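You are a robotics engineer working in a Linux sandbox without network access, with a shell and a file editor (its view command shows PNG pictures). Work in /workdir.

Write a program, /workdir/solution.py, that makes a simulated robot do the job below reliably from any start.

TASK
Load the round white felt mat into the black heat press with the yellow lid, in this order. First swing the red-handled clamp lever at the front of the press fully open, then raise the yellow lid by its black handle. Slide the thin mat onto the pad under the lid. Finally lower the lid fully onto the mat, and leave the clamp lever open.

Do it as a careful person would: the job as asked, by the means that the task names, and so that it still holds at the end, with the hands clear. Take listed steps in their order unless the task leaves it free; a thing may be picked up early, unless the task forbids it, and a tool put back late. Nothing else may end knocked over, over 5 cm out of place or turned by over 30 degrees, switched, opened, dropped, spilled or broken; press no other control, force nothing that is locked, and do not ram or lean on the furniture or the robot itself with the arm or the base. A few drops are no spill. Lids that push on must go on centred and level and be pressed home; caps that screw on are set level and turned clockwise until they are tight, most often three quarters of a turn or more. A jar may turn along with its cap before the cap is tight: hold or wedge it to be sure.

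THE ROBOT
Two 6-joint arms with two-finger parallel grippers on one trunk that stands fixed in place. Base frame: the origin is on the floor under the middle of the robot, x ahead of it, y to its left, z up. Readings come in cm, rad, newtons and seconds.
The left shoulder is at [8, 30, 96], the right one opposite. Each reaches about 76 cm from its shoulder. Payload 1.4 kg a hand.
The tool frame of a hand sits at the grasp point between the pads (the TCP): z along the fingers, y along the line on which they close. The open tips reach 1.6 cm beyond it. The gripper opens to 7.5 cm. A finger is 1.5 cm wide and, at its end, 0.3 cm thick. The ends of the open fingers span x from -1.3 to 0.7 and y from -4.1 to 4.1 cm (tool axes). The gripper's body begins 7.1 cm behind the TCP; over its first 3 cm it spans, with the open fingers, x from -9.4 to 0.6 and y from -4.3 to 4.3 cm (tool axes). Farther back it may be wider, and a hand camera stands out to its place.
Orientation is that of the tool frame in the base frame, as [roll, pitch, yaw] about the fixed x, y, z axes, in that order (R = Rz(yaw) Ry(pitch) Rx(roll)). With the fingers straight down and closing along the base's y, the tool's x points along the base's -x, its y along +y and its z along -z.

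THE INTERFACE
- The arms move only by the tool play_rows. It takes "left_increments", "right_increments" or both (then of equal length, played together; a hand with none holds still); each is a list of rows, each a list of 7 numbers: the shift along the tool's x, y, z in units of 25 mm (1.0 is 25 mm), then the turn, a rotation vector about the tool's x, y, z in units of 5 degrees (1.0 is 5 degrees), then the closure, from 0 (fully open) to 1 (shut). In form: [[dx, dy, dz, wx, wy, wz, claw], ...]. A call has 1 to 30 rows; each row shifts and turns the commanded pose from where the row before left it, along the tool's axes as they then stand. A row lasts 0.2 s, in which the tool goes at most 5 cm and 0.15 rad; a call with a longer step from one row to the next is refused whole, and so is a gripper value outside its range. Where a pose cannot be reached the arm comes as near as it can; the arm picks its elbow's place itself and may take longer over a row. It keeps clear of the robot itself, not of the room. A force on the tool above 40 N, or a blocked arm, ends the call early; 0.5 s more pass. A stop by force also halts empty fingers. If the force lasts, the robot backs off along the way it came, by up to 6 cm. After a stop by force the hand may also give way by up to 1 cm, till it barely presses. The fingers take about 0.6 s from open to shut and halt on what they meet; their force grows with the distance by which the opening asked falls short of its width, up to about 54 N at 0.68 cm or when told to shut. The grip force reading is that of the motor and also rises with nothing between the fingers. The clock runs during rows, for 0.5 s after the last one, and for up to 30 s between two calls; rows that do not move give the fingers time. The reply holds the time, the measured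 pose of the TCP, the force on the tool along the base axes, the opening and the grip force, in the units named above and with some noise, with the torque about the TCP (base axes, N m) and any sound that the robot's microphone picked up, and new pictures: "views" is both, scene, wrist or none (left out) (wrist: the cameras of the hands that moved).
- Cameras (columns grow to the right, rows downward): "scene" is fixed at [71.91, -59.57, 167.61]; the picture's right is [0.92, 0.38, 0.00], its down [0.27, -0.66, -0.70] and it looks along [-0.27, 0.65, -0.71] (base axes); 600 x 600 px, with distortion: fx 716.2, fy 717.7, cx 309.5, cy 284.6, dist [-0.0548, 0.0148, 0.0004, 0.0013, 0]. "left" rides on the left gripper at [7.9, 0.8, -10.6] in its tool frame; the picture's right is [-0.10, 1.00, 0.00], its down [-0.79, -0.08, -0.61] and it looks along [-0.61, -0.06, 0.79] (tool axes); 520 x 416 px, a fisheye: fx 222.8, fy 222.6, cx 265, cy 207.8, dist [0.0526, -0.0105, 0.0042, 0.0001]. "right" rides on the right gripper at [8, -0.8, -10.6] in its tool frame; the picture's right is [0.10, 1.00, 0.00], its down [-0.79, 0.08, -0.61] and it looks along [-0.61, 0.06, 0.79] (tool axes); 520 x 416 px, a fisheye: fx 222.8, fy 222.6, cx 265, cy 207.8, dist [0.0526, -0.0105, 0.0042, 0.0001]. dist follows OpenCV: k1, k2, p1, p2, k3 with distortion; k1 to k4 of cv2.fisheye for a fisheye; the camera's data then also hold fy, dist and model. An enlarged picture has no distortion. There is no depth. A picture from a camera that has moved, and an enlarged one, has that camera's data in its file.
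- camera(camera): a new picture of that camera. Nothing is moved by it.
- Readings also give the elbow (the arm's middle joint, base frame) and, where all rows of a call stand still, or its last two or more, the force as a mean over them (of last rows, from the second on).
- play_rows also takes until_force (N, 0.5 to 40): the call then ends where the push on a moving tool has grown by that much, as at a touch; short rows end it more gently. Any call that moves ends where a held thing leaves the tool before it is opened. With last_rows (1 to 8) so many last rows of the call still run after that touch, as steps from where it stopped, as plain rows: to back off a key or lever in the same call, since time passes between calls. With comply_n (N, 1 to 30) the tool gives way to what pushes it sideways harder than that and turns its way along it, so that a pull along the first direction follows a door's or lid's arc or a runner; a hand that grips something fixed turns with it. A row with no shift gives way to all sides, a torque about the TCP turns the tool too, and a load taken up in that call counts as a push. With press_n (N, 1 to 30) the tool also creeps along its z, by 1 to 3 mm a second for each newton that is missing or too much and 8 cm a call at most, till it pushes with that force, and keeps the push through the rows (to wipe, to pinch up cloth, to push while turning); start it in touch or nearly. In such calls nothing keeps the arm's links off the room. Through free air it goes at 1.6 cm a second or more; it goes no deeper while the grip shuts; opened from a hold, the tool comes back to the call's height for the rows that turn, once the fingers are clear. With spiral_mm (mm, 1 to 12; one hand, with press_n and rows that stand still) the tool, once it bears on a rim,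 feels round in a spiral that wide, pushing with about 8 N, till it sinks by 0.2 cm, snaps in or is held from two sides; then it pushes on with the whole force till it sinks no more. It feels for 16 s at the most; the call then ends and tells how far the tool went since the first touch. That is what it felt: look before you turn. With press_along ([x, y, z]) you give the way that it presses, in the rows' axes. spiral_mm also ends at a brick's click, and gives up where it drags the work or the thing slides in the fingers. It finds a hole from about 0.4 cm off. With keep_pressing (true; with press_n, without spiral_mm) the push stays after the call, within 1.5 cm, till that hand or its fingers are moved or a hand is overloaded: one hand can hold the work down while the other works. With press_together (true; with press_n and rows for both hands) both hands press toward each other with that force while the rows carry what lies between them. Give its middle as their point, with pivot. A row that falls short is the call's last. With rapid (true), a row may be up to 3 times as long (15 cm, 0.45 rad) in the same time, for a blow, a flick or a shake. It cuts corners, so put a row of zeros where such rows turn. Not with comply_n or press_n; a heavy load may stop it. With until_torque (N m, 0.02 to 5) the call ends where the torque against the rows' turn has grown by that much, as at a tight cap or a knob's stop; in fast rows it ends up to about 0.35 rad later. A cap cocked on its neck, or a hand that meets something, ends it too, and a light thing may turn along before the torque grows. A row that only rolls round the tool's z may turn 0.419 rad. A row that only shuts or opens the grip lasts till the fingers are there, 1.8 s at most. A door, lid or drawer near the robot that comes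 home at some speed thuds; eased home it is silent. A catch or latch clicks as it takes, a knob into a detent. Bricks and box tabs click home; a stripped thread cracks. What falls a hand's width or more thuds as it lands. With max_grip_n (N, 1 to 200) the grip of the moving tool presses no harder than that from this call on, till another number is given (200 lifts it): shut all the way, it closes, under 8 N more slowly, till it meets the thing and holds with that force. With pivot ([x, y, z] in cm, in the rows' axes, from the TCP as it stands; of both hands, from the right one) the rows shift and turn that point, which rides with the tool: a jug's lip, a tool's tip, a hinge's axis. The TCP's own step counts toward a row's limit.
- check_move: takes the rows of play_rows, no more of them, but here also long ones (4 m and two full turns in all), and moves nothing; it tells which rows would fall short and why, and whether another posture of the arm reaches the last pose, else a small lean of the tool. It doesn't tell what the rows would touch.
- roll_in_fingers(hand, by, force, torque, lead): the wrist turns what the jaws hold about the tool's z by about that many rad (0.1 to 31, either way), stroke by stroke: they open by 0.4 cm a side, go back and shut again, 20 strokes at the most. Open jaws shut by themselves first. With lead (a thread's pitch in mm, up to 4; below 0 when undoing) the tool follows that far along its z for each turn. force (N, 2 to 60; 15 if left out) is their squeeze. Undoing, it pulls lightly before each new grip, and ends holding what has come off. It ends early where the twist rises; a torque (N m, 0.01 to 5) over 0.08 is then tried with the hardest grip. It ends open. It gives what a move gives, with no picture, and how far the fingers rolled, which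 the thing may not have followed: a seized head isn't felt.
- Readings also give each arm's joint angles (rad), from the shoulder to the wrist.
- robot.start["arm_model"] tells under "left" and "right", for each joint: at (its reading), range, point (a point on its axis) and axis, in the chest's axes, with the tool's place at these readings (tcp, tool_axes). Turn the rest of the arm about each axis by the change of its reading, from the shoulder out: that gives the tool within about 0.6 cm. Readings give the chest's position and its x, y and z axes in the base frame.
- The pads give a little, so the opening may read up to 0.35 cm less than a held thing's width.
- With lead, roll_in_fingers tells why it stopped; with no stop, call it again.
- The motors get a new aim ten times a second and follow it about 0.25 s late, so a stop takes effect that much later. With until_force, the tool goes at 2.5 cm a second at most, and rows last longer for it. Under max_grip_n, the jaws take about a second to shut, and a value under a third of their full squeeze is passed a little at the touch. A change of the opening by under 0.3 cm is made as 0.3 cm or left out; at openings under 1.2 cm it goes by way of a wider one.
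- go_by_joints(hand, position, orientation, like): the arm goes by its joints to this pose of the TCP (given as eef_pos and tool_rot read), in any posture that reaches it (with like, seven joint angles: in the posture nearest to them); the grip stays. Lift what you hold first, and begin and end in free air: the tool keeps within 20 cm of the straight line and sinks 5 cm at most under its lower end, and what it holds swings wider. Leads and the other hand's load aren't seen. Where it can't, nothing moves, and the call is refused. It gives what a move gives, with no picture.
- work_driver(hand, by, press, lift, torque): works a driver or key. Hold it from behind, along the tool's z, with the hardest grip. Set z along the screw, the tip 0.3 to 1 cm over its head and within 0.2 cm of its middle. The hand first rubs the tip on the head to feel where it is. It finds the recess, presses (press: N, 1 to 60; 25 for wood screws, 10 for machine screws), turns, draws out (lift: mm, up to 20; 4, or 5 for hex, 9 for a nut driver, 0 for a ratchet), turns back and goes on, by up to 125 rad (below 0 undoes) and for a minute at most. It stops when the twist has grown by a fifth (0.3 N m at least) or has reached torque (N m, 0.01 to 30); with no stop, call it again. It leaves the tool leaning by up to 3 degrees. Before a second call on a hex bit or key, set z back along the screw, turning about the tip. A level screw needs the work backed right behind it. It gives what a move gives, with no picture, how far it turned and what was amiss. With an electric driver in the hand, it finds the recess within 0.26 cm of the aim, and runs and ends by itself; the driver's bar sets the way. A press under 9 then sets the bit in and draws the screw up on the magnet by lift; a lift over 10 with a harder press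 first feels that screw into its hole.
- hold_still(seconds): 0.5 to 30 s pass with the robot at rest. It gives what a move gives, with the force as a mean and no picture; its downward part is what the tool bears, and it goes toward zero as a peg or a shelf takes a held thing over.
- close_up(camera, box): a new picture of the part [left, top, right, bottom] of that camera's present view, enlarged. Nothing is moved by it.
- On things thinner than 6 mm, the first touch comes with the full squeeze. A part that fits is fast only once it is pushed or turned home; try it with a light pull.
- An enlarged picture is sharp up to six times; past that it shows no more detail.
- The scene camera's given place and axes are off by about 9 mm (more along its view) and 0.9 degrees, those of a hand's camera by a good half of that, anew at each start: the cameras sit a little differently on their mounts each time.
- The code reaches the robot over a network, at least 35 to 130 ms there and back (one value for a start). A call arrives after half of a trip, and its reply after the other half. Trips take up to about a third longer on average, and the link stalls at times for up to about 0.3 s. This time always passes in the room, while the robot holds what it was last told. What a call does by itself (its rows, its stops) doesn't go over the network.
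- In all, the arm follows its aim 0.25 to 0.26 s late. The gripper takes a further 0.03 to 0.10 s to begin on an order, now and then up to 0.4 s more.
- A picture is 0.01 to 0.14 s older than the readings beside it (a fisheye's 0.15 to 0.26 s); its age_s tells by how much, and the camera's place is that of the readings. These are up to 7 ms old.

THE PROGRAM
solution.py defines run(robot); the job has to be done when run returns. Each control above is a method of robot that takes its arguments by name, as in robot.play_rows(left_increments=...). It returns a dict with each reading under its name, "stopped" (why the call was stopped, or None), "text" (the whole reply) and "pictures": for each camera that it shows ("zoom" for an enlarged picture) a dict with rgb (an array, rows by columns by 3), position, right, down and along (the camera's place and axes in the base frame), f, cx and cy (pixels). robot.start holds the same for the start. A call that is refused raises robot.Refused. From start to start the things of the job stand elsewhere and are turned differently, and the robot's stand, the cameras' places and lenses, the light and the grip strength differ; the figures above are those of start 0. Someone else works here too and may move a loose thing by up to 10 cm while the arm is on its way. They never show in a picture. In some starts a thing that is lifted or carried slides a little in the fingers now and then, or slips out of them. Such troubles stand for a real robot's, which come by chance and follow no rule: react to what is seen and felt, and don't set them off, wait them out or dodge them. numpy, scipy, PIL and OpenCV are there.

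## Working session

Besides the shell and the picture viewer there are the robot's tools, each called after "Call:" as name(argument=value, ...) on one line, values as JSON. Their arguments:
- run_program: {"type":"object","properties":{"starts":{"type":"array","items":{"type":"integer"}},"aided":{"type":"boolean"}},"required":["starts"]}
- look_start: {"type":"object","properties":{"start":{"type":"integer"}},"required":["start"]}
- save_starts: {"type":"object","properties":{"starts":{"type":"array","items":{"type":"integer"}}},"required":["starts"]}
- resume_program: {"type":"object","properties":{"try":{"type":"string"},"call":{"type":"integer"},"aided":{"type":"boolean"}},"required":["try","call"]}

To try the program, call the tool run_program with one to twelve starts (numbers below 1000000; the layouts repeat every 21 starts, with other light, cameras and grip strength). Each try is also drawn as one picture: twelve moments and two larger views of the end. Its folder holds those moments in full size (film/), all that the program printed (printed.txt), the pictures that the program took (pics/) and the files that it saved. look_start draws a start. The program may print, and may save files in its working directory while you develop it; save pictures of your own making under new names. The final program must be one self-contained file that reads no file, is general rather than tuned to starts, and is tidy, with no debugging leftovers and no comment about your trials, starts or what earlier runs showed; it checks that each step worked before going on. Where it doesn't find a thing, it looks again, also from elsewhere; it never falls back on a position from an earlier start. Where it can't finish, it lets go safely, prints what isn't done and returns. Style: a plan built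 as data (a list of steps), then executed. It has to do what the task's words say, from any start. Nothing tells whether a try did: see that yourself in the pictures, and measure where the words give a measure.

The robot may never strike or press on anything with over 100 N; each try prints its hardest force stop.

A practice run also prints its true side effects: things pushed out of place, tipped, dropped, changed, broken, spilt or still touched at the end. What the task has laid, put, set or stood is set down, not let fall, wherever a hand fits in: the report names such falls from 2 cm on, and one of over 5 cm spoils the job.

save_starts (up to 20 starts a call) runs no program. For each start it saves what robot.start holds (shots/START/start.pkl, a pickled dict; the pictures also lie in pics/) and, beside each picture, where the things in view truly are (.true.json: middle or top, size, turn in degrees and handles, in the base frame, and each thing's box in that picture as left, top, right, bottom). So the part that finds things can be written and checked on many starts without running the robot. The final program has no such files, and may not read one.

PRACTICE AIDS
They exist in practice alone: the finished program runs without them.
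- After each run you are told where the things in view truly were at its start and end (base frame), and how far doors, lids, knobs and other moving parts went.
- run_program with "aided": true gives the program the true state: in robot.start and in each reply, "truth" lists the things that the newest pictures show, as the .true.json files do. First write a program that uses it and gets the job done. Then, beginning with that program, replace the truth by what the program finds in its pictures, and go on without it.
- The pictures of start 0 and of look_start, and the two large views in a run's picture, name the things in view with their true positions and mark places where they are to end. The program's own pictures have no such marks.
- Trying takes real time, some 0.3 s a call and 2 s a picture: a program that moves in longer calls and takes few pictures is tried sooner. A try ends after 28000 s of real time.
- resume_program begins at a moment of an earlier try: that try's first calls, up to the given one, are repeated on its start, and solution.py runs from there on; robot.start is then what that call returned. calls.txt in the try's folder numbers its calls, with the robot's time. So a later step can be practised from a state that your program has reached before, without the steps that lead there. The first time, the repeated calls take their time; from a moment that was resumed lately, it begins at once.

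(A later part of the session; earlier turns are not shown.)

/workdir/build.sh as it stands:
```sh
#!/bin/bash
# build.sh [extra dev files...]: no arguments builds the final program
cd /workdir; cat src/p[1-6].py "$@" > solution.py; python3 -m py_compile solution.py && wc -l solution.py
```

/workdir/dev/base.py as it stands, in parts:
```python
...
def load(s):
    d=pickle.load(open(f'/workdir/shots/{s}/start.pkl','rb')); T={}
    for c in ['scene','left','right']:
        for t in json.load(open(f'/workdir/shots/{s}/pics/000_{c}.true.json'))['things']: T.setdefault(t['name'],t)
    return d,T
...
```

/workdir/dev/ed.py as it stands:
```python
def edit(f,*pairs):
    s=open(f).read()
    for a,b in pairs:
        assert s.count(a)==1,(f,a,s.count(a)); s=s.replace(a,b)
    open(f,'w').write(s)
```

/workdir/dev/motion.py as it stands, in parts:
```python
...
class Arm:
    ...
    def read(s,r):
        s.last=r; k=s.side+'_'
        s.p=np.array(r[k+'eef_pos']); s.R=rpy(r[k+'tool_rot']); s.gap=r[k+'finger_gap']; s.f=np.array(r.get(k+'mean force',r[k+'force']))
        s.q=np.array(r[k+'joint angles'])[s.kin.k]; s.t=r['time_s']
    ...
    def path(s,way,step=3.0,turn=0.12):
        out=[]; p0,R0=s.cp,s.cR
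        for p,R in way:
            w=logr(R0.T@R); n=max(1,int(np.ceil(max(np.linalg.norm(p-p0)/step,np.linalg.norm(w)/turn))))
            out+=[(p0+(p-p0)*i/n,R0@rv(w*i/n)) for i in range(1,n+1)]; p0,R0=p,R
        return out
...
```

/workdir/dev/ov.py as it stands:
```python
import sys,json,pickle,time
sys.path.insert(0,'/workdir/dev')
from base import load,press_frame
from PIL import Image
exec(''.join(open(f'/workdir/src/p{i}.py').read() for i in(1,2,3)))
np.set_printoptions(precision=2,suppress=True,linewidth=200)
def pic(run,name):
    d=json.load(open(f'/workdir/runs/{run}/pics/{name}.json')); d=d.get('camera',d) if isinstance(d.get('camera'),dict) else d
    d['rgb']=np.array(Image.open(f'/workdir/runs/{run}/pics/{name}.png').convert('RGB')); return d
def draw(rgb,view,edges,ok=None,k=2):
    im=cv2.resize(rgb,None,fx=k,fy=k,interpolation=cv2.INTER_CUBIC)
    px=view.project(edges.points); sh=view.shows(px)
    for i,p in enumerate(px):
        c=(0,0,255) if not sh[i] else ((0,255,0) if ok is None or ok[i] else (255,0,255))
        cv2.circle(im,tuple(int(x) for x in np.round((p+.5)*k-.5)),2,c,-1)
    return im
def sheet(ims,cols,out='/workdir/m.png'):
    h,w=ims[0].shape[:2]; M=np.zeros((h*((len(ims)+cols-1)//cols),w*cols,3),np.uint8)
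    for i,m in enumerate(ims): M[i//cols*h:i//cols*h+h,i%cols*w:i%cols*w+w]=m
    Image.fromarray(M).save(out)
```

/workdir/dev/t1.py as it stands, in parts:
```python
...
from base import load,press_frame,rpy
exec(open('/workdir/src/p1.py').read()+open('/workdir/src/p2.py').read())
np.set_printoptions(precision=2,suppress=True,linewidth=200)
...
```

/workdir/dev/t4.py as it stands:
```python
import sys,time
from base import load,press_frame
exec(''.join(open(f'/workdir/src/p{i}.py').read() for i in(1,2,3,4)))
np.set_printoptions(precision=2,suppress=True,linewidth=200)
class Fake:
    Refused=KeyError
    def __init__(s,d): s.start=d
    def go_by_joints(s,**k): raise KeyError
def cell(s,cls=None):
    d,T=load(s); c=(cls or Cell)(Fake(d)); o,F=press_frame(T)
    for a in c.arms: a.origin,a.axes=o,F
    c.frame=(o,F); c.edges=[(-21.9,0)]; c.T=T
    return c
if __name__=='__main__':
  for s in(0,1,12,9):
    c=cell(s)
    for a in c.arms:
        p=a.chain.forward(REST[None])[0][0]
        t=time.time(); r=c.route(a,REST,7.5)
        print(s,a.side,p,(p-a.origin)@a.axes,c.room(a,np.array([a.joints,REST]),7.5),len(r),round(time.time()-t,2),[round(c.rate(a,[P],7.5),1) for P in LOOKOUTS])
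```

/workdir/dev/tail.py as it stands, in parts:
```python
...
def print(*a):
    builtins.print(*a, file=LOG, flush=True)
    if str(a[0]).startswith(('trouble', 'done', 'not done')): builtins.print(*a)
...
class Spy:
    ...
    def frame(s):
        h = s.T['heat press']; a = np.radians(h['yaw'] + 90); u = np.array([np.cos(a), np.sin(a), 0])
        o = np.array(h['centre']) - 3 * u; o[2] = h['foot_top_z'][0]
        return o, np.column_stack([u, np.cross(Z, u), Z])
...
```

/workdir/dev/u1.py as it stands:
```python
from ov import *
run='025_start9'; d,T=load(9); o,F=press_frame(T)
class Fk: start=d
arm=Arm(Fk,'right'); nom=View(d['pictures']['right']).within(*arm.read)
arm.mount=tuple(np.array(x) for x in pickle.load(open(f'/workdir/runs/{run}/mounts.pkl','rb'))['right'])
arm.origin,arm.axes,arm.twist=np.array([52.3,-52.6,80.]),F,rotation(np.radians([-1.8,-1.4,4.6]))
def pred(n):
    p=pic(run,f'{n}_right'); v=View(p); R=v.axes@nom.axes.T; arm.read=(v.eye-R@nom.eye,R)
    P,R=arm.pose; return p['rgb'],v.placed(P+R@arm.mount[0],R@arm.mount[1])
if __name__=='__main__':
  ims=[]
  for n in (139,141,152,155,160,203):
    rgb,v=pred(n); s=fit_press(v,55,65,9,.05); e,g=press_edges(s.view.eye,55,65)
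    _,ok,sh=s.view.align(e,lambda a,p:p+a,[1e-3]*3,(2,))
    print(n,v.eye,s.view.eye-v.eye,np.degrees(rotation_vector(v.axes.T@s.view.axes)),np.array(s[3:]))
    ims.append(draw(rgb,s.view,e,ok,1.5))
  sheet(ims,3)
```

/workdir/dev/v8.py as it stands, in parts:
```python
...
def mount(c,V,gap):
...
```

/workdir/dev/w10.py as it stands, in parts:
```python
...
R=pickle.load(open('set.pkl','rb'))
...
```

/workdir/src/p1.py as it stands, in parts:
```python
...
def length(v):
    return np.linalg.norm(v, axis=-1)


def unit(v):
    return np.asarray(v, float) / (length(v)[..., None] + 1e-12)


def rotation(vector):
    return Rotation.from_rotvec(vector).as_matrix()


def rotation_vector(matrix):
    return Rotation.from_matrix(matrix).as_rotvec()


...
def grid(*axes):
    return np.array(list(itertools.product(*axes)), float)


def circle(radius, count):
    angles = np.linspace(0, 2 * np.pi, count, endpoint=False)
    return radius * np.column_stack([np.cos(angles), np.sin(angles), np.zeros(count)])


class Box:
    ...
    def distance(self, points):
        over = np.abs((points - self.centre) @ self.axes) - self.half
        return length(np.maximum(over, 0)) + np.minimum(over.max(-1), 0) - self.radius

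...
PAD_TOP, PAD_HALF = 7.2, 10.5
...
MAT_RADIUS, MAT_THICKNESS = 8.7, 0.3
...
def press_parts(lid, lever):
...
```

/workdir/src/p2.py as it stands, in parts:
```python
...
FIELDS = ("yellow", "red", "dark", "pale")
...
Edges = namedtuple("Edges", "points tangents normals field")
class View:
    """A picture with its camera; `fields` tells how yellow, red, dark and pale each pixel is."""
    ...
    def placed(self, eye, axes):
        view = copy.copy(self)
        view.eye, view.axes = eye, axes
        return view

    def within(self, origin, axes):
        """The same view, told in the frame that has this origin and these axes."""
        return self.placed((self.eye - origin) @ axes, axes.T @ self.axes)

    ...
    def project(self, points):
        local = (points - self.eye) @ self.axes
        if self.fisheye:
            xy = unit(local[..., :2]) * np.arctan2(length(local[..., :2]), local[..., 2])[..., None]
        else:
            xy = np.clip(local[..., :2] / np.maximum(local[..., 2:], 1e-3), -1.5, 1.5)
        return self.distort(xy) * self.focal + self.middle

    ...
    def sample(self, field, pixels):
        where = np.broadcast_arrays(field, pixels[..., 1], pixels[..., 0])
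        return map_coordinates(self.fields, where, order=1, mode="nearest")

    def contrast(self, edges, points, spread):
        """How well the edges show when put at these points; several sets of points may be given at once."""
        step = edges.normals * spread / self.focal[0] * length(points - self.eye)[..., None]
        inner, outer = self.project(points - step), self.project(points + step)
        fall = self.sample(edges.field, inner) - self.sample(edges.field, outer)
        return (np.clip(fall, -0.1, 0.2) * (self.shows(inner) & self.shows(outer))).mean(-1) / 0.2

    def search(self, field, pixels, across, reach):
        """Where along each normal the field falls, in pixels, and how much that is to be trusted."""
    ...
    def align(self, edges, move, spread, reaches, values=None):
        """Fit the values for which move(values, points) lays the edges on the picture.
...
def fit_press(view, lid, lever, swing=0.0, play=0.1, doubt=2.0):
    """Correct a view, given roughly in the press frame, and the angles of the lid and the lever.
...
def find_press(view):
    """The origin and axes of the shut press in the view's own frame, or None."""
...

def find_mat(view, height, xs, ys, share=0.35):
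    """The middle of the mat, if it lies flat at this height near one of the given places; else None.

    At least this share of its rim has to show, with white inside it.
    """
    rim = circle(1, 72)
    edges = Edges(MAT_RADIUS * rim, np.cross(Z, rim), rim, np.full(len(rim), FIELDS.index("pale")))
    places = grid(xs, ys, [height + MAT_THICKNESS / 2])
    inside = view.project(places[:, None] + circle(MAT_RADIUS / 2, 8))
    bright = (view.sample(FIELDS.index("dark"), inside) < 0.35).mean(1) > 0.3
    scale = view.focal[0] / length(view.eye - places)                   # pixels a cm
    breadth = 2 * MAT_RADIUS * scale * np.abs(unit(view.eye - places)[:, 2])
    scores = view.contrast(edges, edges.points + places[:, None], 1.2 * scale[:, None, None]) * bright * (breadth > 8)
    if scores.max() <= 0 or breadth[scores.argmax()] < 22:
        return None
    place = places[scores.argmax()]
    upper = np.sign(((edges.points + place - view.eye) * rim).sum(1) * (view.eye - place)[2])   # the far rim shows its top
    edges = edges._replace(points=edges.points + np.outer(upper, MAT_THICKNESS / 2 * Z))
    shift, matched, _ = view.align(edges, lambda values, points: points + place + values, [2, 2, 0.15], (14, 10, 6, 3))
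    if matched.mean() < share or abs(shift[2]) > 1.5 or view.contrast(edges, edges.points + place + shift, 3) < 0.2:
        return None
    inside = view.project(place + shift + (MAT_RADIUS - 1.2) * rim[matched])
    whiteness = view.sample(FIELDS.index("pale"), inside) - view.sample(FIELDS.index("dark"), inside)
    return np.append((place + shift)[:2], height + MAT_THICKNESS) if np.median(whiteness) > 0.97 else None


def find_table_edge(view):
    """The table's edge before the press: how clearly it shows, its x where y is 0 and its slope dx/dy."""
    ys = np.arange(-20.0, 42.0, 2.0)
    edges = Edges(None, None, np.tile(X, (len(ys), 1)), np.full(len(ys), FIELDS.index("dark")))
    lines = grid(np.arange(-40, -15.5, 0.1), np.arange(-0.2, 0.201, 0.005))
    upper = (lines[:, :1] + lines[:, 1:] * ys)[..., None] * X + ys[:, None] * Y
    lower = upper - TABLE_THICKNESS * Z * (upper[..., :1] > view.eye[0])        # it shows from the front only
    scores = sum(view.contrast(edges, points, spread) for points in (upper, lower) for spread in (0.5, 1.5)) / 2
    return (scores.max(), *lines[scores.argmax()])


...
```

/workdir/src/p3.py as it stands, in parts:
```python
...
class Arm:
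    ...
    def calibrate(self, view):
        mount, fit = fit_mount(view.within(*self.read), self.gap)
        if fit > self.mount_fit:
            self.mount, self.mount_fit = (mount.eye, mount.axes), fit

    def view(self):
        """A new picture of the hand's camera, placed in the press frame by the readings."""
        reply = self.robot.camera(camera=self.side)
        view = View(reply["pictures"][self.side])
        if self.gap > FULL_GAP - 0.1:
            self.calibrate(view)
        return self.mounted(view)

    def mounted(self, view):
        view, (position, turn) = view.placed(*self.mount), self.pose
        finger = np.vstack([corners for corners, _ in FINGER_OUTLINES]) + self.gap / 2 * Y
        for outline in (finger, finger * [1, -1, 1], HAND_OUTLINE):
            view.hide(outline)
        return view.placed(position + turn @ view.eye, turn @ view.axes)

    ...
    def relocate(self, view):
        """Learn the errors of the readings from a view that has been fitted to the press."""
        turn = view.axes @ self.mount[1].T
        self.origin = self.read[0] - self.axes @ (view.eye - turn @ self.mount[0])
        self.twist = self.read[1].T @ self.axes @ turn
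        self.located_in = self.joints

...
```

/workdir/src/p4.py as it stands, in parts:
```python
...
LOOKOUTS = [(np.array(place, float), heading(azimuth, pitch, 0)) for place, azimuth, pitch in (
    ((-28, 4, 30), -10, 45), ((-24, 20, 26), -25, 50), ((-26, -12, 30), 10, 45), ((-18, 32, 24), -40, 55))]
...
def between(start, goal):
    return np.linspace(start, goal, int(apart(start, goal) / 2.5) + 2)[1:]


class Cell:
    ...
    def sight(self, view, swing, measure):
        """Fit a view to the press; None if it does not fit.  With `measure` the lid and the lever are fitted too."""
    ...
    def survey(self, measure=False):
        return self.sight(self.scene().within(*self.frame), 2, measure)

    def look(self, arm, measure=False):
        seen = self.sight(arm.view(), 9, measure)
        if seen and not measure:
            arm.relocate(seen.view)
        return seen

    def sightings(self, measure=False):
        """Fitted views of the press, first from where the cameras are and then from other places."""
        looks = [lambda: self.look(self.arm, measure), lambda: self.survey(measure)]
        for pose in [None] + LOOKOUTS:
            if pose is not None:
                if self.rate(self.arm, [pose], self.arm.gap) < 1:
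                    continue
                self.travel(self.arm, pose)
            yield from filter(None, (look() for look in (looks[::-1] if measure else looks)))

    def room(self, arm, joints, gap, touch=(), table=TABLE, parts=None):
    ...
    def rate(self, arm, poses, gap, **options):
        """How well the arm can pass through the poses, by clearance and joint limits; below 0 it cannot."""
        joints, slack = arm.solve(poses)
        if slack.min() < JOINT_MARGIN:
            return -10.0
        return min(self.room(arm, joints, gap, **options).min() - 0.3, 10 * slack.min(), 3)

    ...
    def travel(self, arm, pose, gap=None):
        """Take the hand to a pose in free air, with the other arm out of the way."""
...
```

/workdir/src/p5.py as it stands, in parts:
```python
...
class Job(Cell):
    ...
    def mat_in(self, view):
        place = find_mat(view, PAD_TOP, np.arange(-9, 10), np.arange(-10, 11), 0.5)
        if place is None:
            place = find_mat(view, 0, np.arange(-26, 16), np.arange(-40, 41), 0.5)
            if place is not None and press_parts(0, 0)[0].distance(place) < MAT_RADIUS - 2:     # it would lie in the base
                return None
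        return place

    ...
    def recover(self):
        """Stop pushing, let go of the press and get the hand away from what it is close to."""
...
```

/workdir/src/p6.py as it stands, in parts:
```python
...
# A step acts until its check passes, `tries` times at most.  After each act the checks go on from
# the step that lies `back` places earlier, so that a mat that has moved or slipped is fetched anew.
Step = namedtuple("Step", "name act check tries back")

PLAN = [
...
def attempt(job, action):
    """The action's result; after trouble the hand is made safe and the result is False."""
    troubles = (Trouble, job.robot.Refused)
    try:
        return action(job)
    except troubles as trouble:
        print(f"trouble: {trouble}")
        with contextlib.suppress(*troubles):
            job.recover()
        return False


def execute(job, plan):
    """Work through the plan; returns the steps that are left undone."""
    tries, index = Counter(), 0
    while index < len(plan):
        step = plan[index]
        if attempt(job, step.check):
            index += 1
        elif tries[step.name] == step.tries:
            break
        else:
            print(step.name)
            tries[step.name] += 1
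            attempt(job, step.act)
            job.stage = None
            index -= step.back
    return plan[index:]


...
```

View /workdir/m.png

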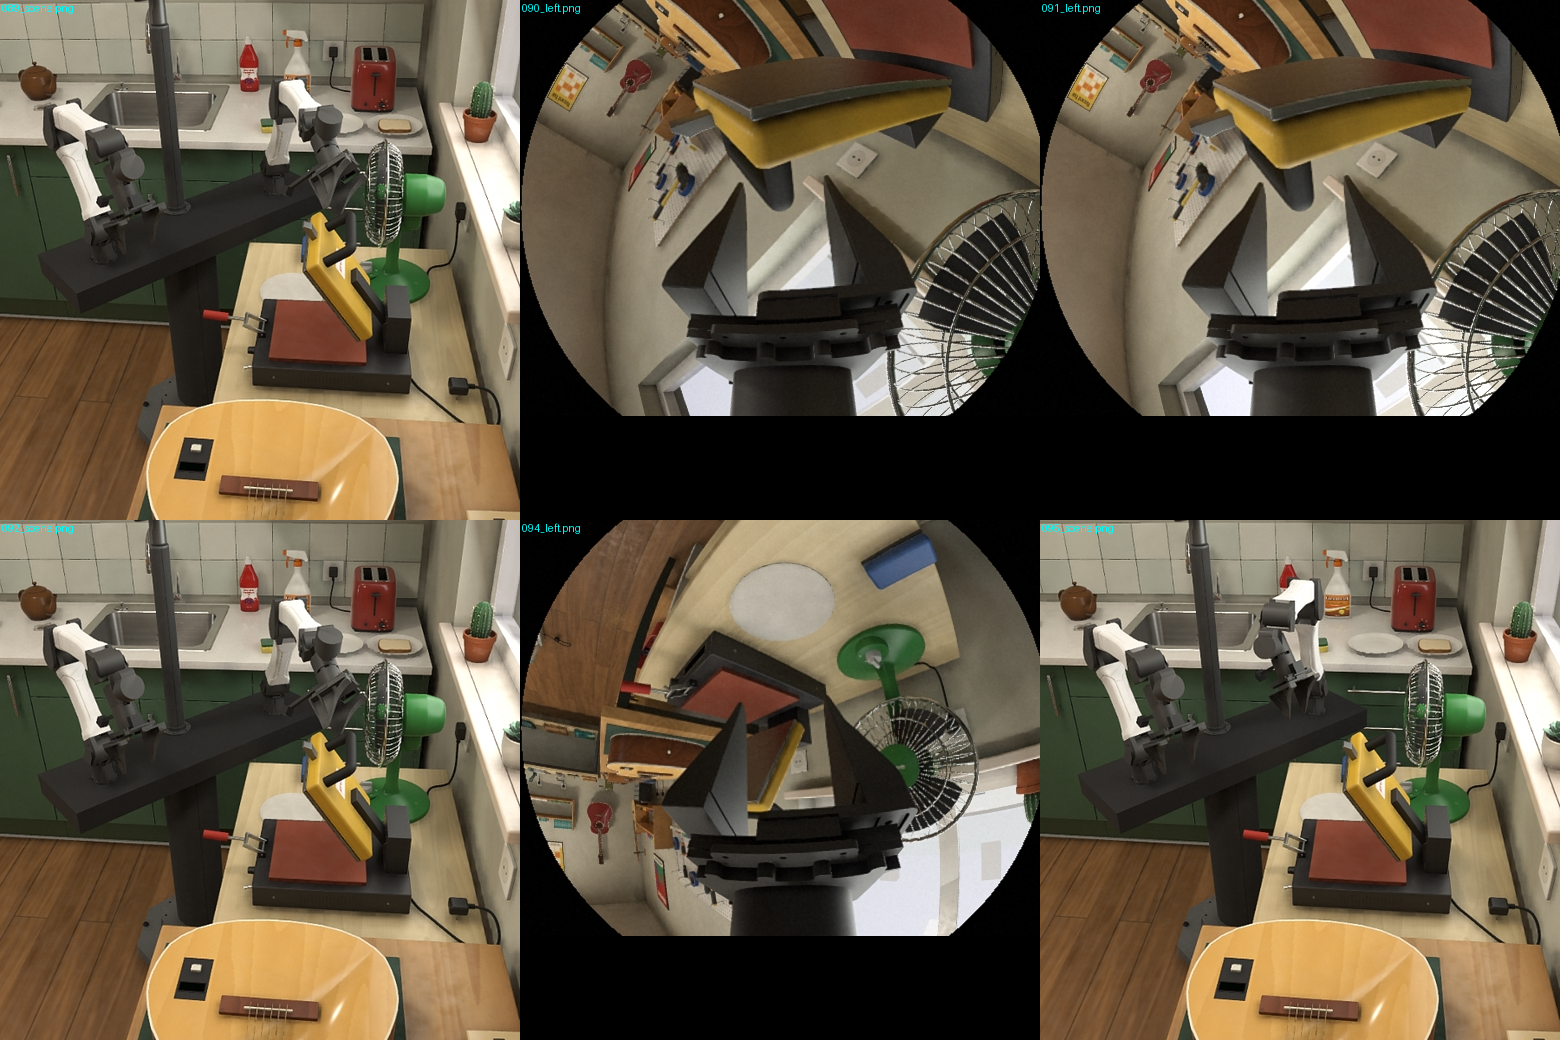

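```bash
cd /workdir/dev && cat > a1.py <<'E'
import json
from PIL import Image
exec(open('t4.py').read().split("if __name__")[0]); exec(open('/workdir/src/p5.py').read())
def pic(f):
    d=json.load(open(f+'.json')); d['rgb']=np.array(Image.open(f+'.png').convert('RGB')); return d
if __name__=='__main__':
  c=cell(4,Job); c.lid=55.8; c.lever=65
  P='/workdir/runs/049_start109/pics/'
  for n in ('094_left','095_scene','091_left'):
    v=View(pic(P+n)).within(*c.frame)
    if 'left' in n:
        for doubt in (0.4,2.0):
            s=fit_press(v,c.lid,c.lever,9,0.3,doubt); print(n,doubt,s[1:],s.view.eye-v.eye, np.degrees(rotation_vector(s.view.axes@v.axes.T)))
    s=c.sight(v,9 if 'left' in n else 2,False)
    print(n,s and s[1:], s and c.mat_in(s.view), c.mat_in(v))
  for a in c.arms: print(a.side,[round(c.rate(a,[p],5.2),1) for p in LOOKOUTS])
  for s in (1,12,9):
    c=cell(s,Job); c.lid=55.8; c.lever=65
    for a in c.arms: print(s,a.side,[round(c.rate(a,[p],5.2),1) for p in LOOKOUTS])
E
python3 a1.py
```

```text
094_left 0.4 (np.float64(55.757183726463694), np.float64(64.86730822090354), np.float64(0.6577540106951871), np.float64(0.4431818181818182), np.float64(0.8333333333333334)) [ 0.91 -0.11 -0.46] [4.26 1.06 2.08]
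094_left 2.0 (np.float64(55.8966107952149), np.float64(64.86143072310281), np.float64(0.6595174262734584), np.float64(0.4431818181818182), np.float64(0.75)) [ 1.23 -0.03 -0.19] [4.52 1.24 1.76]
094_left (np.float64(55.757183726463694), np.float64(64.86730822090354), np.float64(0.6577540106951871), np.float64(0.4431818181818182), np.float64(0.8333333333333334)) [-7.63 23.74  0.3 ] None
095_scene (np.float64(55.814888164329446), np.float64(65.0446198793167), np.float64(0.5885416666666666), np.float64(0.5149700598802395), np.float64(0.35)) None [-8.6  28.98  0.3 ]
091_left 0.4 (np.float64(55.317361457683845), np.float64(65.0), np.float64(0.7689243027888446), np.float64(0.7368421052631579), np.float64(0.0)) [ 1.06 -0.17 -1.25] [ 4.21  3.54 -0.14]
091_left 2.0 (np.float64(55.65028266408306), np.float64(65.0), np.float64(0.7888446215139442), np.float64(0.7631578947368421), np.float64(0.0)) [ 1.21 -0.21 -1.09] [ 4.35  3.83 -0.25]
091_left (np.float64(55.317361457683845), np.float64(65.0), np.float64(0.7689243027888446), np.float64(0.7368421052631579), np.float64(0.0)) None None
right [3, 3, -10.0, 3]
left [-10.0, -10.0, -10.0, 3]
1 right [3, 3, -10.0, np.float64(2.9)]
1 left [-10.0, -10.0, -10.0, 3]
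12 right [3, 3, -10.0, np.float64(1.6)]
12 left [-10.0, -10.0, -10.0, 3]
9 right [3, 3, -10.0, np.float64(2.6)]
9 left [-10.0, -10.0, -10.0, -10.0]
```

Call:
save_starts(starts=[109])

```text
shots/109: start.pkl, pics/000_scene.true.json, pics/000_right.true.json, pics/000_left.true.json
```

```bash
cd /workdir/dev && cat > a2.py <<'E'
exec(open('a1.py').read().split("if __name__")[0])
c=cell(109,Job)
d=c.robot.start
P='/workdir/runs/049_start109/pics/'
fr=find_press(View(pic(P+'000_scene'))); print('frame',fr[0],c.frame[0],np.degrees(rotation_vector(fr[1]@c.frame[1].T)))
c.frame=fr
for a in c.arms: a.origin,a.axes=fr
a=c.arms[1]
nom=View(d['pictures']['left']).within(*a.read); print('mount',a.mount[0],nom.eye,a.mount_fit)
for n,gap,lid,lever,meas in (('008_left',7.5,0,0,0),('054_left',5.2,30,65,0),('056_left',5.2,30,65,0),('058_left',5.2,30,65,0),('075_left',5.2,52,65,0),('090_left',5.2,55.8,65,1),('091_left',5.2,55.8,65,0),('094_left',5.2,55.8,65,0)):
    v=View(pic(P+n)); R=v.axes@nom.axes.T; a.read=(v.eye-R@nom.eye,R); a.gap=gap
    if gap>7.4: a.calibrate(v); print('mount',a.mount[0],a.mount_fit)
    c.lid,c.lever=lid,lever
    if 0<lid<55:
        s=c.sight(a.mounted(v),9,True); c.lid=s.lid if s else lid
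    v=a.mounted(v)
    if n=='094_left':
        for doubt in (0.4,2.0):
            s=fit_press(v,c.lid,c.lever,9,0.3,doubt); print(n,doubt,np.array(s[1:]),s.view.eye-v.eye, np.degrees(rotation_vector(s.view.axes@v.axes.T)))
    s=c.sight(v,9,meas)
    if s and not meas: a.relocate(s.view)
    print(n,s and np.array(s[1:]),a.origin,np.degrees(rotation_vector(a.twist)), s and c.mat_in(s.view))
E
python3 a2.py
```

```text
Traceback (most recent call last):
  File "/workdir/dev/a2.py", line 1, in <module>
    exec(open('a1.py').read().split("if __name__")[0])
    ~~~~^^^^^^^^^^^^^^^^^^^^^^^^^^^^^^^^^^^^^^^^^^^^^^
  File "<string>", line 3
    exec(open('t4.py').read().split("
                                    ^
SyntaxError: unterminated string literal (detected at line 3)
```

```bash
cd /workdir/dev && cat > off.py <<'E'
import json
from PIL import Image
exec(open('/workdir/dev/t4.py').read().split("if __name__")[0]); exec(open('/workdir/src/p5.py').read())
def pic(f):
    d=json.load(open(f+'.json')); d['rgb']=np.array(Image.open(f+'.png').convert('RGB')); return d
E
sed -i '1s/.*/exec(open("off.py").read())/' a2.py; python3 a2.py
```

```text
frame [66.14 -7.14 82.54] [67.18 -7.82 80.  ] [0.   0.   0.74]
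mount [  7.63   0.84 -10.75] [  7.9    0.8  -10.69] 0.8461538461538461
mount [  7.63   0.84 -10.75] 0.8461538461538461
008_left [-0.32 -0.05  0.77  0.73  0.6 ] [67.16 -7.65 80.67] [ 1.68  4.79 -2.84] [-7.19 23.43  0.3 ]
054_left None [67.16 -7.65 80.67] [ 1.68  4.79 -2.84] None
056_left [37.69 65.    0.7   0.77  0.  ] [65.6  -8.62 81.38] [-1.59  5.24 -1.84] None
058_left [37.05 65.    0.76  0.81  0.  ] [65.19 -8.52 81.69] [-2.05  5.62 -1.62] None
075_left [52.83 65.    0.85  0.88  0.  ] [65.27 -8.76 82.12] [-3.7   5.29 -2.2 ] None
090_left [55.11 65.    0.83  0.79  0.  ] [65.27 -8.76 82.12] [-3.7   5.29 -2.2 ] None
091_left [56.26 65.    0.8   0.78  0.  ] [65.89 -8.25 82.38] [-4.11  4.21 -2.47] None
094_left 0.4 [55.4  64.86  0.74  0.68  0.5 ] [-0.13  0.69  0.3 ] [-0.18 -0.66 -1.32]
094_left 2.0 [55.85 64.86  0.77  0.58  0.79] [-0.15  1.24  0.96] [ 0.21 -0.6  -1.86]
094_left [55.4  64.86  0.74  0.68  0.5 ] [66.42 -8.38 81.95] [-3.56  3.62 -1.22] [-7.47 23.38  0.3 ]
```

```bash
cd /workdir/dev && cat >> a2.py <<'E'
def dbg(view,height,xs,ys,share=0.5):
    rim = circle(1, 72)
    edges = Edges(MAT_RADIUS * rim, np.cross(Z, rim), rim, np.full(len(rim), FIELDS.index("pale")))
    places = grid(xs, ys, [height + MAT_THICKNESS / 2])
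    inside = view.project(places[:, None] + circle(MAT_RADIUS / 2, 8))
    bright = (view.sample(FIELDS.index("dark"), inside) < 0.35).mean(1) > 0.3
    scale = view.focal[0] / length(view.eye - places)
    breadth = 2 * MAT_RADIUS * scale * np.abs(unit(view.eye - places)[:, 2])
    scores = view.contrast(edges, edges.points + places[:, None], 1.2 * scale[:, None, None]) * bright * (breadth > 8)
    place = places[scores.argmax()]
    upper = np.sign(((edges.points + place - view.eye) * rim).sum(1) * (view.eye - place)[2])
    edges = edges._replace(points=edges.points + np.outer(upper, MAT_THICKNESS / 2 * Z))
    shift, matched, _ = view.align(edges, lambda values, points: points + place + values, [2, 2, 0.15], (14, 10, 6, 3))
    inside = view.project(place + shift + (MAT_RADIUS - 1.2) * rim[matched])
    whiteness = view.sample(FIELDS.index("pale"), inside) - view.sample(FIELDS.index("dark"), inside)
    return 'score %.2f place %s shift %s matched %.2f contrast %.2f white %.2f'%(scores.max(),place,shift,matched.mean(),view.contrast(edges, edges.points + place + shift, 3),np.median(whiteness))
rng=np.random.default_rng(0)
o0,t0=a.origin.copy(),a.twist.copy()
for k in range(14):
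    c.lid=55.1+rng.normal()*.5; c.lever=65-abs(rng.normal())*1.5; a.origin=o0+rng.normal(0,.7,3); a.twist=t0@rotation(rng.normal(0,.02,3))
    v=a.mounted(View(pic(P+'094_left'))); s=c.sight(v,9,False)
    print(s and np.array(s[1:]), s and c.mat_in(s.view)); 
    if s: print('    ',dbg(s.view,0,np.arange(-26,16),np.arange(-40,41)))
E
python3 a2.py | tail -28
```

```text
[55.46 64.7   0.74  0.52  0.83] [-7.47 23.69  0.3 ]
     score 1.00 place [-8.   23.    0.15] shift [ 0.53  0.69 -0.11] matched 1.00 contrast 1.00 white 1.37
[55.16 63.16  0.79  0.71  0.75] [-7.48 23.43  0.3 ]
     score 1.00 place [-8.   23.    0.15] shift [ 0.52  0.43 -0.07] matched 0.83 contrast 1.00 white 1.37
[55.03 64.51  0.75  0.55  0.83] [-7.7  23.53  0.3 ]
     score 1.00 place [-8.   23.    0.15] shift [ 0.3   0.53 -0.11] matched 0.82 contrast 1.00 white 1.37
[55.67 64.74  0.79  0.75  0.54] [-7.34 23.52  0.3 ]
     score 1.00 place [-8.   23.    0.15] shift [ 0.66  0.52 -0.06] matched 0.58 contrast 0.98 white 1.38
[55.31 64.18  0.76  0.58  0.83] [-7.45 23.61  0.3 ]
     score 1.00 place [-8.   23.    0.15] shift [ 0.55  0.61 -0.1 ] matched 1.00 contrast 1.00 white 1.37
[54.97 62.92  0.7   0.5   0.5 ] [-7.63 23.6   0.3 ]
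     score 1.00 place [-8.   23.    0.15] shift [ 0.37  0.6  -0.12] matched 1.00 contrast 1.00 white 1.37
[56.19 63.16  0.83  0.79  0.75] [-7.47 23.66  0.3 ]
     score 1.00 place [-8.   23.    0.15] shift [ 0.53  0.66 -0.07] matched 0.69 contrast 0.98 white 1.37
[55.36 63.96  0.73  0.76  0.5 ] [-7.1  23.46  0.3 ]
     score 1.00 place [-8.   23.    0.15] shift [ 0.9   0.46 -0.05] matched 0.72 contrast 1.00 white 1.38
[55.45 64.55  0.78  0.71  0.58] [-7.44 23.49  0.3 ]
     score 1.00 place [-8.   23.    0.15] shift [ 0.56  0.49 -0.07] matched 0.58 contrast 0.99 white 1.38
[56.16 64.09  0.79  0.59  0.88] [-7.38 23.87  0.3 ]
     score 1.00 place [-8.   24.    0.15] shift [ 0.62 -0.13 -0.11] matched 1.00 contrast 1.00 white 1.36
[55.75 64.04  0.8   0.8   0.62] [-7.06 23.61  0.3 ]
     score 1.00 place [-8.   23.    0.15] shift [ 0.94  0.61 -0.06] matched 0.76 contrast 1.00 white 1.37
[54.77 62.62  0.72  0.65  0.54] [-7.61 23.2   0.3 ]
     score 1.00 place [-8.   23.    0.15] shift [ 0.39  0.2  -0.06] matched 0.61 contrast 0.99 white 1.38
[55.52 64.13  0.74  0.64  0.54] [-7.27 23.47  0.3 ]
     score 1.00 place [-8.   23.    0.15] shift [ 0.73  0.47 -0.05] matched 0.53 contrast 0.94 white 1.38
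[55.61 63.07  0.81  0.72  0.83] [-7.47 23.51  0.3 ]
     score 1.00 place [-8.   23.    0.15] shift [ 0.53  0.51 -0.07] matched 0.93 contrast 1.00 white 1.37
```

```bash
cd /workdir/dev && cat >> a2.py <<'E'
print('RESID')
rng=np.random.default_rng(0)
for k in range(14):
    c.lid=55.1+rng.normal()*.5; c.lever=65-abs(rng.normal())*1.5; a.origin=o0+rng.normal(0,.7,3); a.twist=t0@rotation(rng.normal(0,.02,3))
    v=a.mounted(View(pic(P+'094_left'))); s=c.sight(v,9,False)
    if k in (0,3,12):
        view=s.view; m=c.mat_in(view); rim=circle(1,24); pts=m+MAT_RADIUS*rim; px=view.project(pts); ac=unit(view.project(pts+.05*rim)-px)
        print(view.eye,view.search(np.full(24,3),px,ac,6)[0].round(1))
E
python3 a2.py | sed -n '/RESID/,$p'; cat mkset.py | head -40; grep -l find_mat *.py
```

```text
RESID
[-27.02  41.21  29.65] [-1.2 -1.  -0.7 -0.1  0.   0.7  0.5  0.6  1.   1.1  0.6  1.2  0.6  0.3  0.5 -0.3 -0.7 -0.7 -1.1 -1.1 -1.1 -1.4 -1.4 -1.3]
[-26.62  41.27  29.03] [-2.3 -2.2 -1.9 -1.1 -0.7  0.1  0.5  1.   1.4  1.5  0.9  1.3  0.6  0.  -0.  -1.  -1.3 -1.4 -1.7 -1.8 -1.8 -2.1 -2.2 -2.3]
[-26.38  41.33  28.8 ] [-2.9 -2.9 -2.6 -1.8 -1.2 -0.3  0.2  0.9  1.4  1.6  0.9  1.3  0.5  0.  -0.1 -1.  -1.4 -1.5 -1.8 -1.9 -2.  -2.3 -2.5 -2.7]
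from ov import *
import glob,re,os
from multiprocessing import Pool
c45=np.sqrt(.5); F45=np.array([[c45,-c45,0],[c45,c45,0],[0,0,1]])
FR={'A':([67.18,-7.82,80],F45),'B':([70.7,-4.25,80],F45),'C':([67.18,-0.72,80],F45),'D':([52,-53,80],np.eye(3))}
ST={}
for k,v in dict(A=[0,4,5,6,7,11,13,14],B=[1,3,8,18,19,20],C=[12,17],D=[2,9,10,15,16]).items():
    for s in v: ST[s]=k
def one(run):
    out=[]; s=int(run.split('start')[1]); o,F=FR[ST[s%21]]
    cams=[int(l.split()[0]) for l in open(f'/workdir/runs/{run}/calls.txt') if l.split()[-1]=='camera']
    pics=[os.path.basename(p)[:-4] for p in sorted(glob.glob(f'/workdir/runs/{run}/pics/*.png'))][3:]
    if len(cams)!=len(pics): print(run,len(cams),len(pics)); return out
    name=dict(zip(cams,pics)); L=open(f'/workdir/runs/{run}/log.txt').read().split('\n'); step=''; gap=7.5
    for i,l in enumerate(L):
        if l and not l.startswith(' '): step=l
        m=re.match(r'  (look|survey) c(\d+).* fit .* lid ([-\d.]+) lever ([-\d.]+)',l)
        if not m or float(m[3])<30 or step.startswith('lay'): continue
        t=next((re.search(r'mat=\[(.*?)\]',x) for x in L[i:] if 'mat=[' in x),None)
        if t is None: continue
        n=name[int(m[2])]; v=View(pic(run,n)).within(np.array(o),F); e0,a0=v.eye,v.axes
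        r=max((fit_press(v,float(m[3]),65,2 if 'scene' in n else 9,0.3,d) for d in (0.4,2)),key=lambda r:r.fit)
        if r.fit>0.45: out.append(dict(run=run,name=n,eye=r.view.eye,axes=r.view.axes,lid=float(m[3]),mat=np.array(t[1].split(),float),step=step,e0=e0,a0=a0))
    return out
if __name__=='__main__':
    runs=[os.path.basename(d) for p in sys.argv[1:] for d in sorted(glob.glob(f'/workdir/runs/{p}_start*'))]
    with Pool(2) as p: R=sum(p.map(one,runs,1),[])
    pickle.dump(R,open('set.pkl','wb')); print(len(R))
t1.py
t3.py
u3.py
u4.py
u5.py
u6.py
w4.py
```

```bash
cd /workdir/dev && cat ov.py | head -20; cat u6.py; python3 -c "
import pickle,collections
R=pickle.load(open('set.pkl','rb')); print(len(R),collections.Counter(r['run'][:3] for r in R))"; nproc; cp set.pkl set_old.pkl; time python3 mkset.py 045 048
```

```text
import sys,json,pickle,time
sys.path.insert(0,'/workdir/dev')
from base import load,press_frame
from PIL import Image
exec(''.join(open(f'/workdir/src/p{i}.py').read() for i in(1,2,3)))
np.set_printoptions(precision=2,suppress=True,linewidth=200)
def pic(run,name):
    d=json.load(open(f'/workdir/runs/{run}/pics/{name}.json')); d=d.get('camera',d) if isinstance(d.get('camera'),dict) else d
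    d['rgb']=np.array(Image.open(f'/workdir/runs/{run}/pics/{name}.png').convert('RGB')); return d
def draw(rgb,view,edges,ok=None,k=2):
    im=cv2.resize(rgb,None,fx=k,fy=k,interpolation=cv2.INTER_CUBIC)
    px=view.project(edges.points); sh=view.shows(px)
    for i,p in enumerate(px):
        c=(0,0,255) if not sh[i] else ((0,255,0) if ok is None or ok[i] else (255,0,255))
        cv2.circle(im,tuple(int(x) for x in np.round((p+.5)*k-.5)),2,c,-1)
    return im
def sheet(ims,cols,out='/workdir/m.png'):
    h,w=ims[0].shape[:2]; M=np.zeros((h*((len(ims)+cols-1)//cols),w*cols,3),np.uint8)
    for i,m in enumerate(ims): M[i//cols*h:i//cols*h+h,i%cols*w:i%cols*w+w]=m
    Image.fromarray(M).save(out)
from u1 import *
R=heading(-45,12,-90); print(R); H=np.array([2.8,0,7.8]); print(R@H, np.array([-5.65,10.62,11.27])+R@H)
rgb,v=pred(119); arm.gap=.2; v=arm.mounted(v); s=fit_press(v,55,65,9,.3,.4); arm.relocate(s.view); P,R=arm.pose; print(P,R)
p=pic(run,'120_scene'); sv=fit_press(View(p).within(o,F),55,65,1.5,.3,.4).view
near=np.arange(-4,5); pl=find_mat(sv.within(P,R[:,[2,0,1]]),-MAT_THICKNESS,H[2]+near,H[0]+near); print(pl)
im=cv2.resize(p['rgb'],None,fx=2,fy=2)
for h,c in((H,(0,0,255)),(pl[[1,2,0]],(0,255,0))):
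    for q in sv.project(P+(h+circle(MAT_RADIUS,60)[:,[0,2,1]])@R.T): cv2.circle(im,tuple(int(x) for x in q*2+.5),1,c,-1)
Image.fromarray(im[300:1100,400:1200]).save('/workdir/m.png')
459 Counter({'039': 209, '041': 149, '036': 101})
2
399
real	0m47.621s
user	1m29.113s
sys	0m0.423s
```

```bash
cd /workdir/dev && cat > a3.py <<'E'
from ov import *
from multiprocessing import Pool
import inspect
SRC=open('/workdir/src/p2.py').read()
old=SRC[SRC.index('def find_mat'):SRC.index('def find_table_edge')]
V={'old':old}
for sp in (0.01,0.02):
    t=old.replace('lambda values, points: points + place + values, [2, 2, 0.15]','lambda values, points: points * (1 + values[2]) + place + values * [1, 1, 0], [2, 2, %s]'%sp)
    t=t.replace("    if matched.mean() < share or abs(shift[2]) > 1.5","    size, shift = shift[2], shift * [1, 1, 0]\n    global INFO; INFO = size, matched.mean()\n    if matched.mean() < share or abs(size) > 0.05")
    V['s%s'%sp]=t
FN={}
for k,t in V.items():
    g=dict(globals()); exec(t,g); FN[k]=g
def one(r):
    v=View(pic(r['run'],r['name'])).placed(r['eye'],r['axes']); out={}
    for k,g in FN.items():
        f=g['find_mat']; g['INFO']=None
        p=f(v,PAD_TOP,np.arange(-9,10),np.arange(-10,11),0.5)
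        if p is None:
            p=f(v,0,np.arange(-26,16),np.arange(-40,41),0.5)
            if p is not None and press_parts(0,0)[0].distance(p)<MAT_RADIUS-2: p=None
        out[k]=None if p is None else (p,g['INFO'])
    return out
if __name__=='__main__':
    R=pickle.load(open('set.pkl','rb'))+pickle.load(open('set_old.pkl','rb'))
    with Pool(2) as p: O=p.map(one,R,8)
    pickle.dump((R,O),open('a3.pkl','wb'))
    for k in V:
      for cam in ('scene','hand'):
        for on in (0,1):
            S=[(r,o[k]) for r,o in zip(R,O) if ('scene' in r['name'])==(cam=='scene') and (r['mat'][2]>3)==on]
            e=np.array([np.linalg.norm((o[0]-r['mat'])[:2]) for r,o in S if o]); wrong=sum(abs(o[0][2]-r['mat'][2])>2 for r,o in S if o)
            sz=np.array([o[1][0] for r,o in S if o and o[1]])
            print(k,cam,'pad' if on else 'table',len(S),'found',len(e),'wrong height',wrong,'err med %.2f p90 %.2f'%(np.median(e),np.percentile(e,90)),'n>2',(e>2).sum(), len(sz) and 'size %.3f sd %.3f max %.3f'%(sz.mean(),sz.std(),abs(sz).max()))
E
time python3 a3.py
```

```text
old scene table 147 found 118 wrong height 0 err med 0.26 p90 0.42 n>2 0 0
old scene pad 53 found 38 wrong height 0 err med 0.11 p90 0.18 n>2 0 0
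old hand table 399 found 199 wrong height 0 err med 0.17 p90 0.32 n>2 0 0
old hand pad 259 found 202 wrong height 0 err med 0.18 p90 0.36 n>2 0 0
s0.01 scene table 147 found 122 wrong height 0 err med 0.16 p90 0.36 n>2 0 size -0.012 sd 0.004 max 0.020
s0.01 scene pad 53 found 37 wrong height 0 err med 0.09 p90 0.14 n>2 0 size -0.006 sd 0.002 max 0.010
s0.01 hand table 399 found 199 wrong height 0 err med 0.18 p90 0.30 n>2 0 size -0.003 sd 0.005 max 0.022
s0.01 hand pad 259 found 202 wrong height 0 err med 0.12 p90 0.25 n>2 0 size -0.003 sd 0.003 max 0.012
s0.02 scene table 147 found 123 wrong height 0 err med 0.15 p90 0.31 n>2 0 size -0.016 sd 0.004 max 0.026
s0.02 scene pad 53 found 37 wrong height 0 err med 0.10 p90 0.17 n>2 0 size -0.011 sd 0.005 max 0.023
s0.02 hand table 399 found 199 wrong height 0 err med 0.18 p90 0.30 n>2 0 size -0.004 sd 0.006 max 0.026
s0.02 hand pad 259 found 202 wrong height 0 err med 0.13 p90 0.27 n>2 0 size -0.006 sd 0.006 max 0.021
real	1m58.015s
user	3m38.347s
sys	0m14.194s
```

```bash
cd /workdir && python3 - <<'E'
import sys; sys.path.insert(0,'/workdir/dev')
from ed import edit
edit('src/p2.py',
('''    shift, matched, _ = view.align(edges, lambda values, points: points + place + values, [2, 2, 0.15], (14, 10, 6, 3))
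    if matched.mean() < share or abs(shift[2]) > 1.5 or view.contrast(edges, edges.points + place + shift, 3) < 0.2:
        return None
    inside = view.project(place + shift + (MAT_RADIUS - 1.2) * rim[matched])
''','''
    def move(values, points):                   # a shift, and a change of size for the error in the camera's distance
        return points * (1 + values[2]) + place + values * [1, 1, 0]

    values, matched, _ = view.align(edges, move, [2, 2, 0.02], (14, 10, 6, 3))
    if matched.mean() < share or abs(values[2]) > 0.05 or view.contrast(edges, move(values, edges.points), 3) < 0.2:
        return None
    inside = view.project(move(values, (MAT_RADIUS - 1.2) * rim[matched]))
'''),
('''np.append((place + shift)[:2], height''','''np.append(place[:2] + values[:2], height'''))
edit('src/p4.py',
('''        looks = [lambda: self.look(self.arm, measure), lambda: self.survey(measure)]
        for pose in [None] + LOOKOUTS:
            if pose is not None:
                if self.rate(self.arm, [pose], self.arm.gap) < 1:
                    continue
                self.travel(self.arm, pose)
            yield from filter(None, (look() for look in (looks[::-1] if measure else looks)))
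''','''        def from_here():
            looks = [lambda: self.look(self.arm, measure), lambda: self.survey(measure)]
            return filter(None, (look() for look in (looks[::-1] if measure else looks)))

        yield from from_here()
        for arm, pose in itertools.product(sorted(self.arms, key=lambda arm: arm is not self.arm), LOOKOUTS):
            if self.rate(arm, [pose], arm.gap) >= 1:
                self.travel(arm, pose)
                yield from from_here()
'''))
edit('src/p6.py',
('''# the step that lies `back` places earlier, so that a mat that has moved or slipped is fetched anew.
''','''# the step that lies `back` places earlier, so that a mat that has moved or slipped is fetched anew.
# A check that runs into trouble tells nothing: it is made again, and nothing is done in between.
'''),
('''the result is False.''','''the result is None.'''),
('''            job.recover()
        return False
''','''            job.recover()
        return None
'''),
('''        if attempt(job, step.check):
            index += 1
        elif tries[step.name] == step.tries:
            break
        else:
            print(step.name)
            tries[step.name] += 1
            attempt(job, step.act)
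''','''        done = attempt(job, step.check)
        if done:
            index += 1
            continue
        if tries[step.name] == step.tries:
            break
        tries[step.name] += 1
        if done is not None:
            print(step.name)
            attempt(job, step.act)
'''))
E
cat src/p6.py | sed -n 20,70p; cd dev; python3 a2.py 2>&1 | sed -n '11,40p' | grep -v score; cd ..; ./build.sh
```

```text
]


def attempt(job, action):
    """The action's result; after trouble the hand is made safe and the result is None."""
    troubles = (Trouble, job.robot.Refused)
    try:
        return action(job)
    except troubles as trouble:
        print(f"trouble: {trouble}")
        with contextlib.suppress(*troubles):
            job.recover()
        return None


def execute(job, plan):
    """Work through the plan; returns the steps that are left undone."""
    tries, index = Counter(), 0
    while index < len(plan):
        step = plan[index]
        done = attempt(job, step.check)
        if done:
            index += 1
            continue
        if tries[step.name] == step.tries:
            break
        tries[step.name] += 1
        if done is not None:
            print(step.name)
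            attempt(job, step.act)
            job.stage = None
            index -= step.back
    return plan[index:]


def run(robot):
    job = Job(robot)
    undone = execute(job, PLAN)
    if undone:
        attempt(job, Job.put_mat_back)
        attempt(job, Job.fold_arms)
        print("not done:", "; ".join(step.name for step in undone))
    else:
        print("done: the mat lies on the pad, the lid is down and the clamp lever is open")
094_left 0.4 [55.4  64.86  0.74  0.68  0.5 ] [-0.13  0.69  0.3 ] [-0.18 -0.66 -1.32]
094_left 2.0 [55.85 64.86  0.77  0.58  0.79] [-0.15  1.24  0.96] [ 0.21 -0.6  -1.86]
094_left [55.4  64.86  0.74  0.68  0.5 ] [66.42 -8.38 81.95] [-3.56  3.62 -1.22] [-7.73 23.58  0.3 ]
[55.46 64.7   0.74  0.52  0.83] [-7.61 23.8   0.3 ]
[55.16 63.16  0.79  0.71  0.75] [-7.65 23.57  0.3 ]
[55.03 64.51  0.75  0.55  0.83] [-7.91 23.71  0.3 ]
[55.67 64.74  0.79  0.75  0.54] [-7.59 23.71  0.3 ]
[55.31 64.18  0.76  0.58  0.83] [-7.61 23.74  0.3 ]
[54.97 62.92  0.7   0.5   0.5 ] [-7.79 23.75  0.3 ]
[56.19 63.16  0.83  0.79  0.75] [-7.74 23.81  0.3 ]
[55.36 63.96  0.73  0.76  0.5 ] [-7.27 23.62  0.3 ]
[55.45 64.55  0.78  0.71  0.58] [-7.68 23.69  0.3 ]
[56.16 64.09  0.79  0.59  0.88] [-7.52 23.97  0.3 ]
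[55.75 64.04  0.8   0.8   0.62] [-7.25 23.75  0.3 ]
[54.77 62.62  0.72  0.65  0.54] [-7.83 23.4   0.3 ]
[55.52 64.13  0.74  0.64  0.54] [-7.58 23.66  0.3 ]
[55.61 63.07  0.81  0.72  0.83] [-7.61 23.61  0.3 ]
1412 solution.py
```

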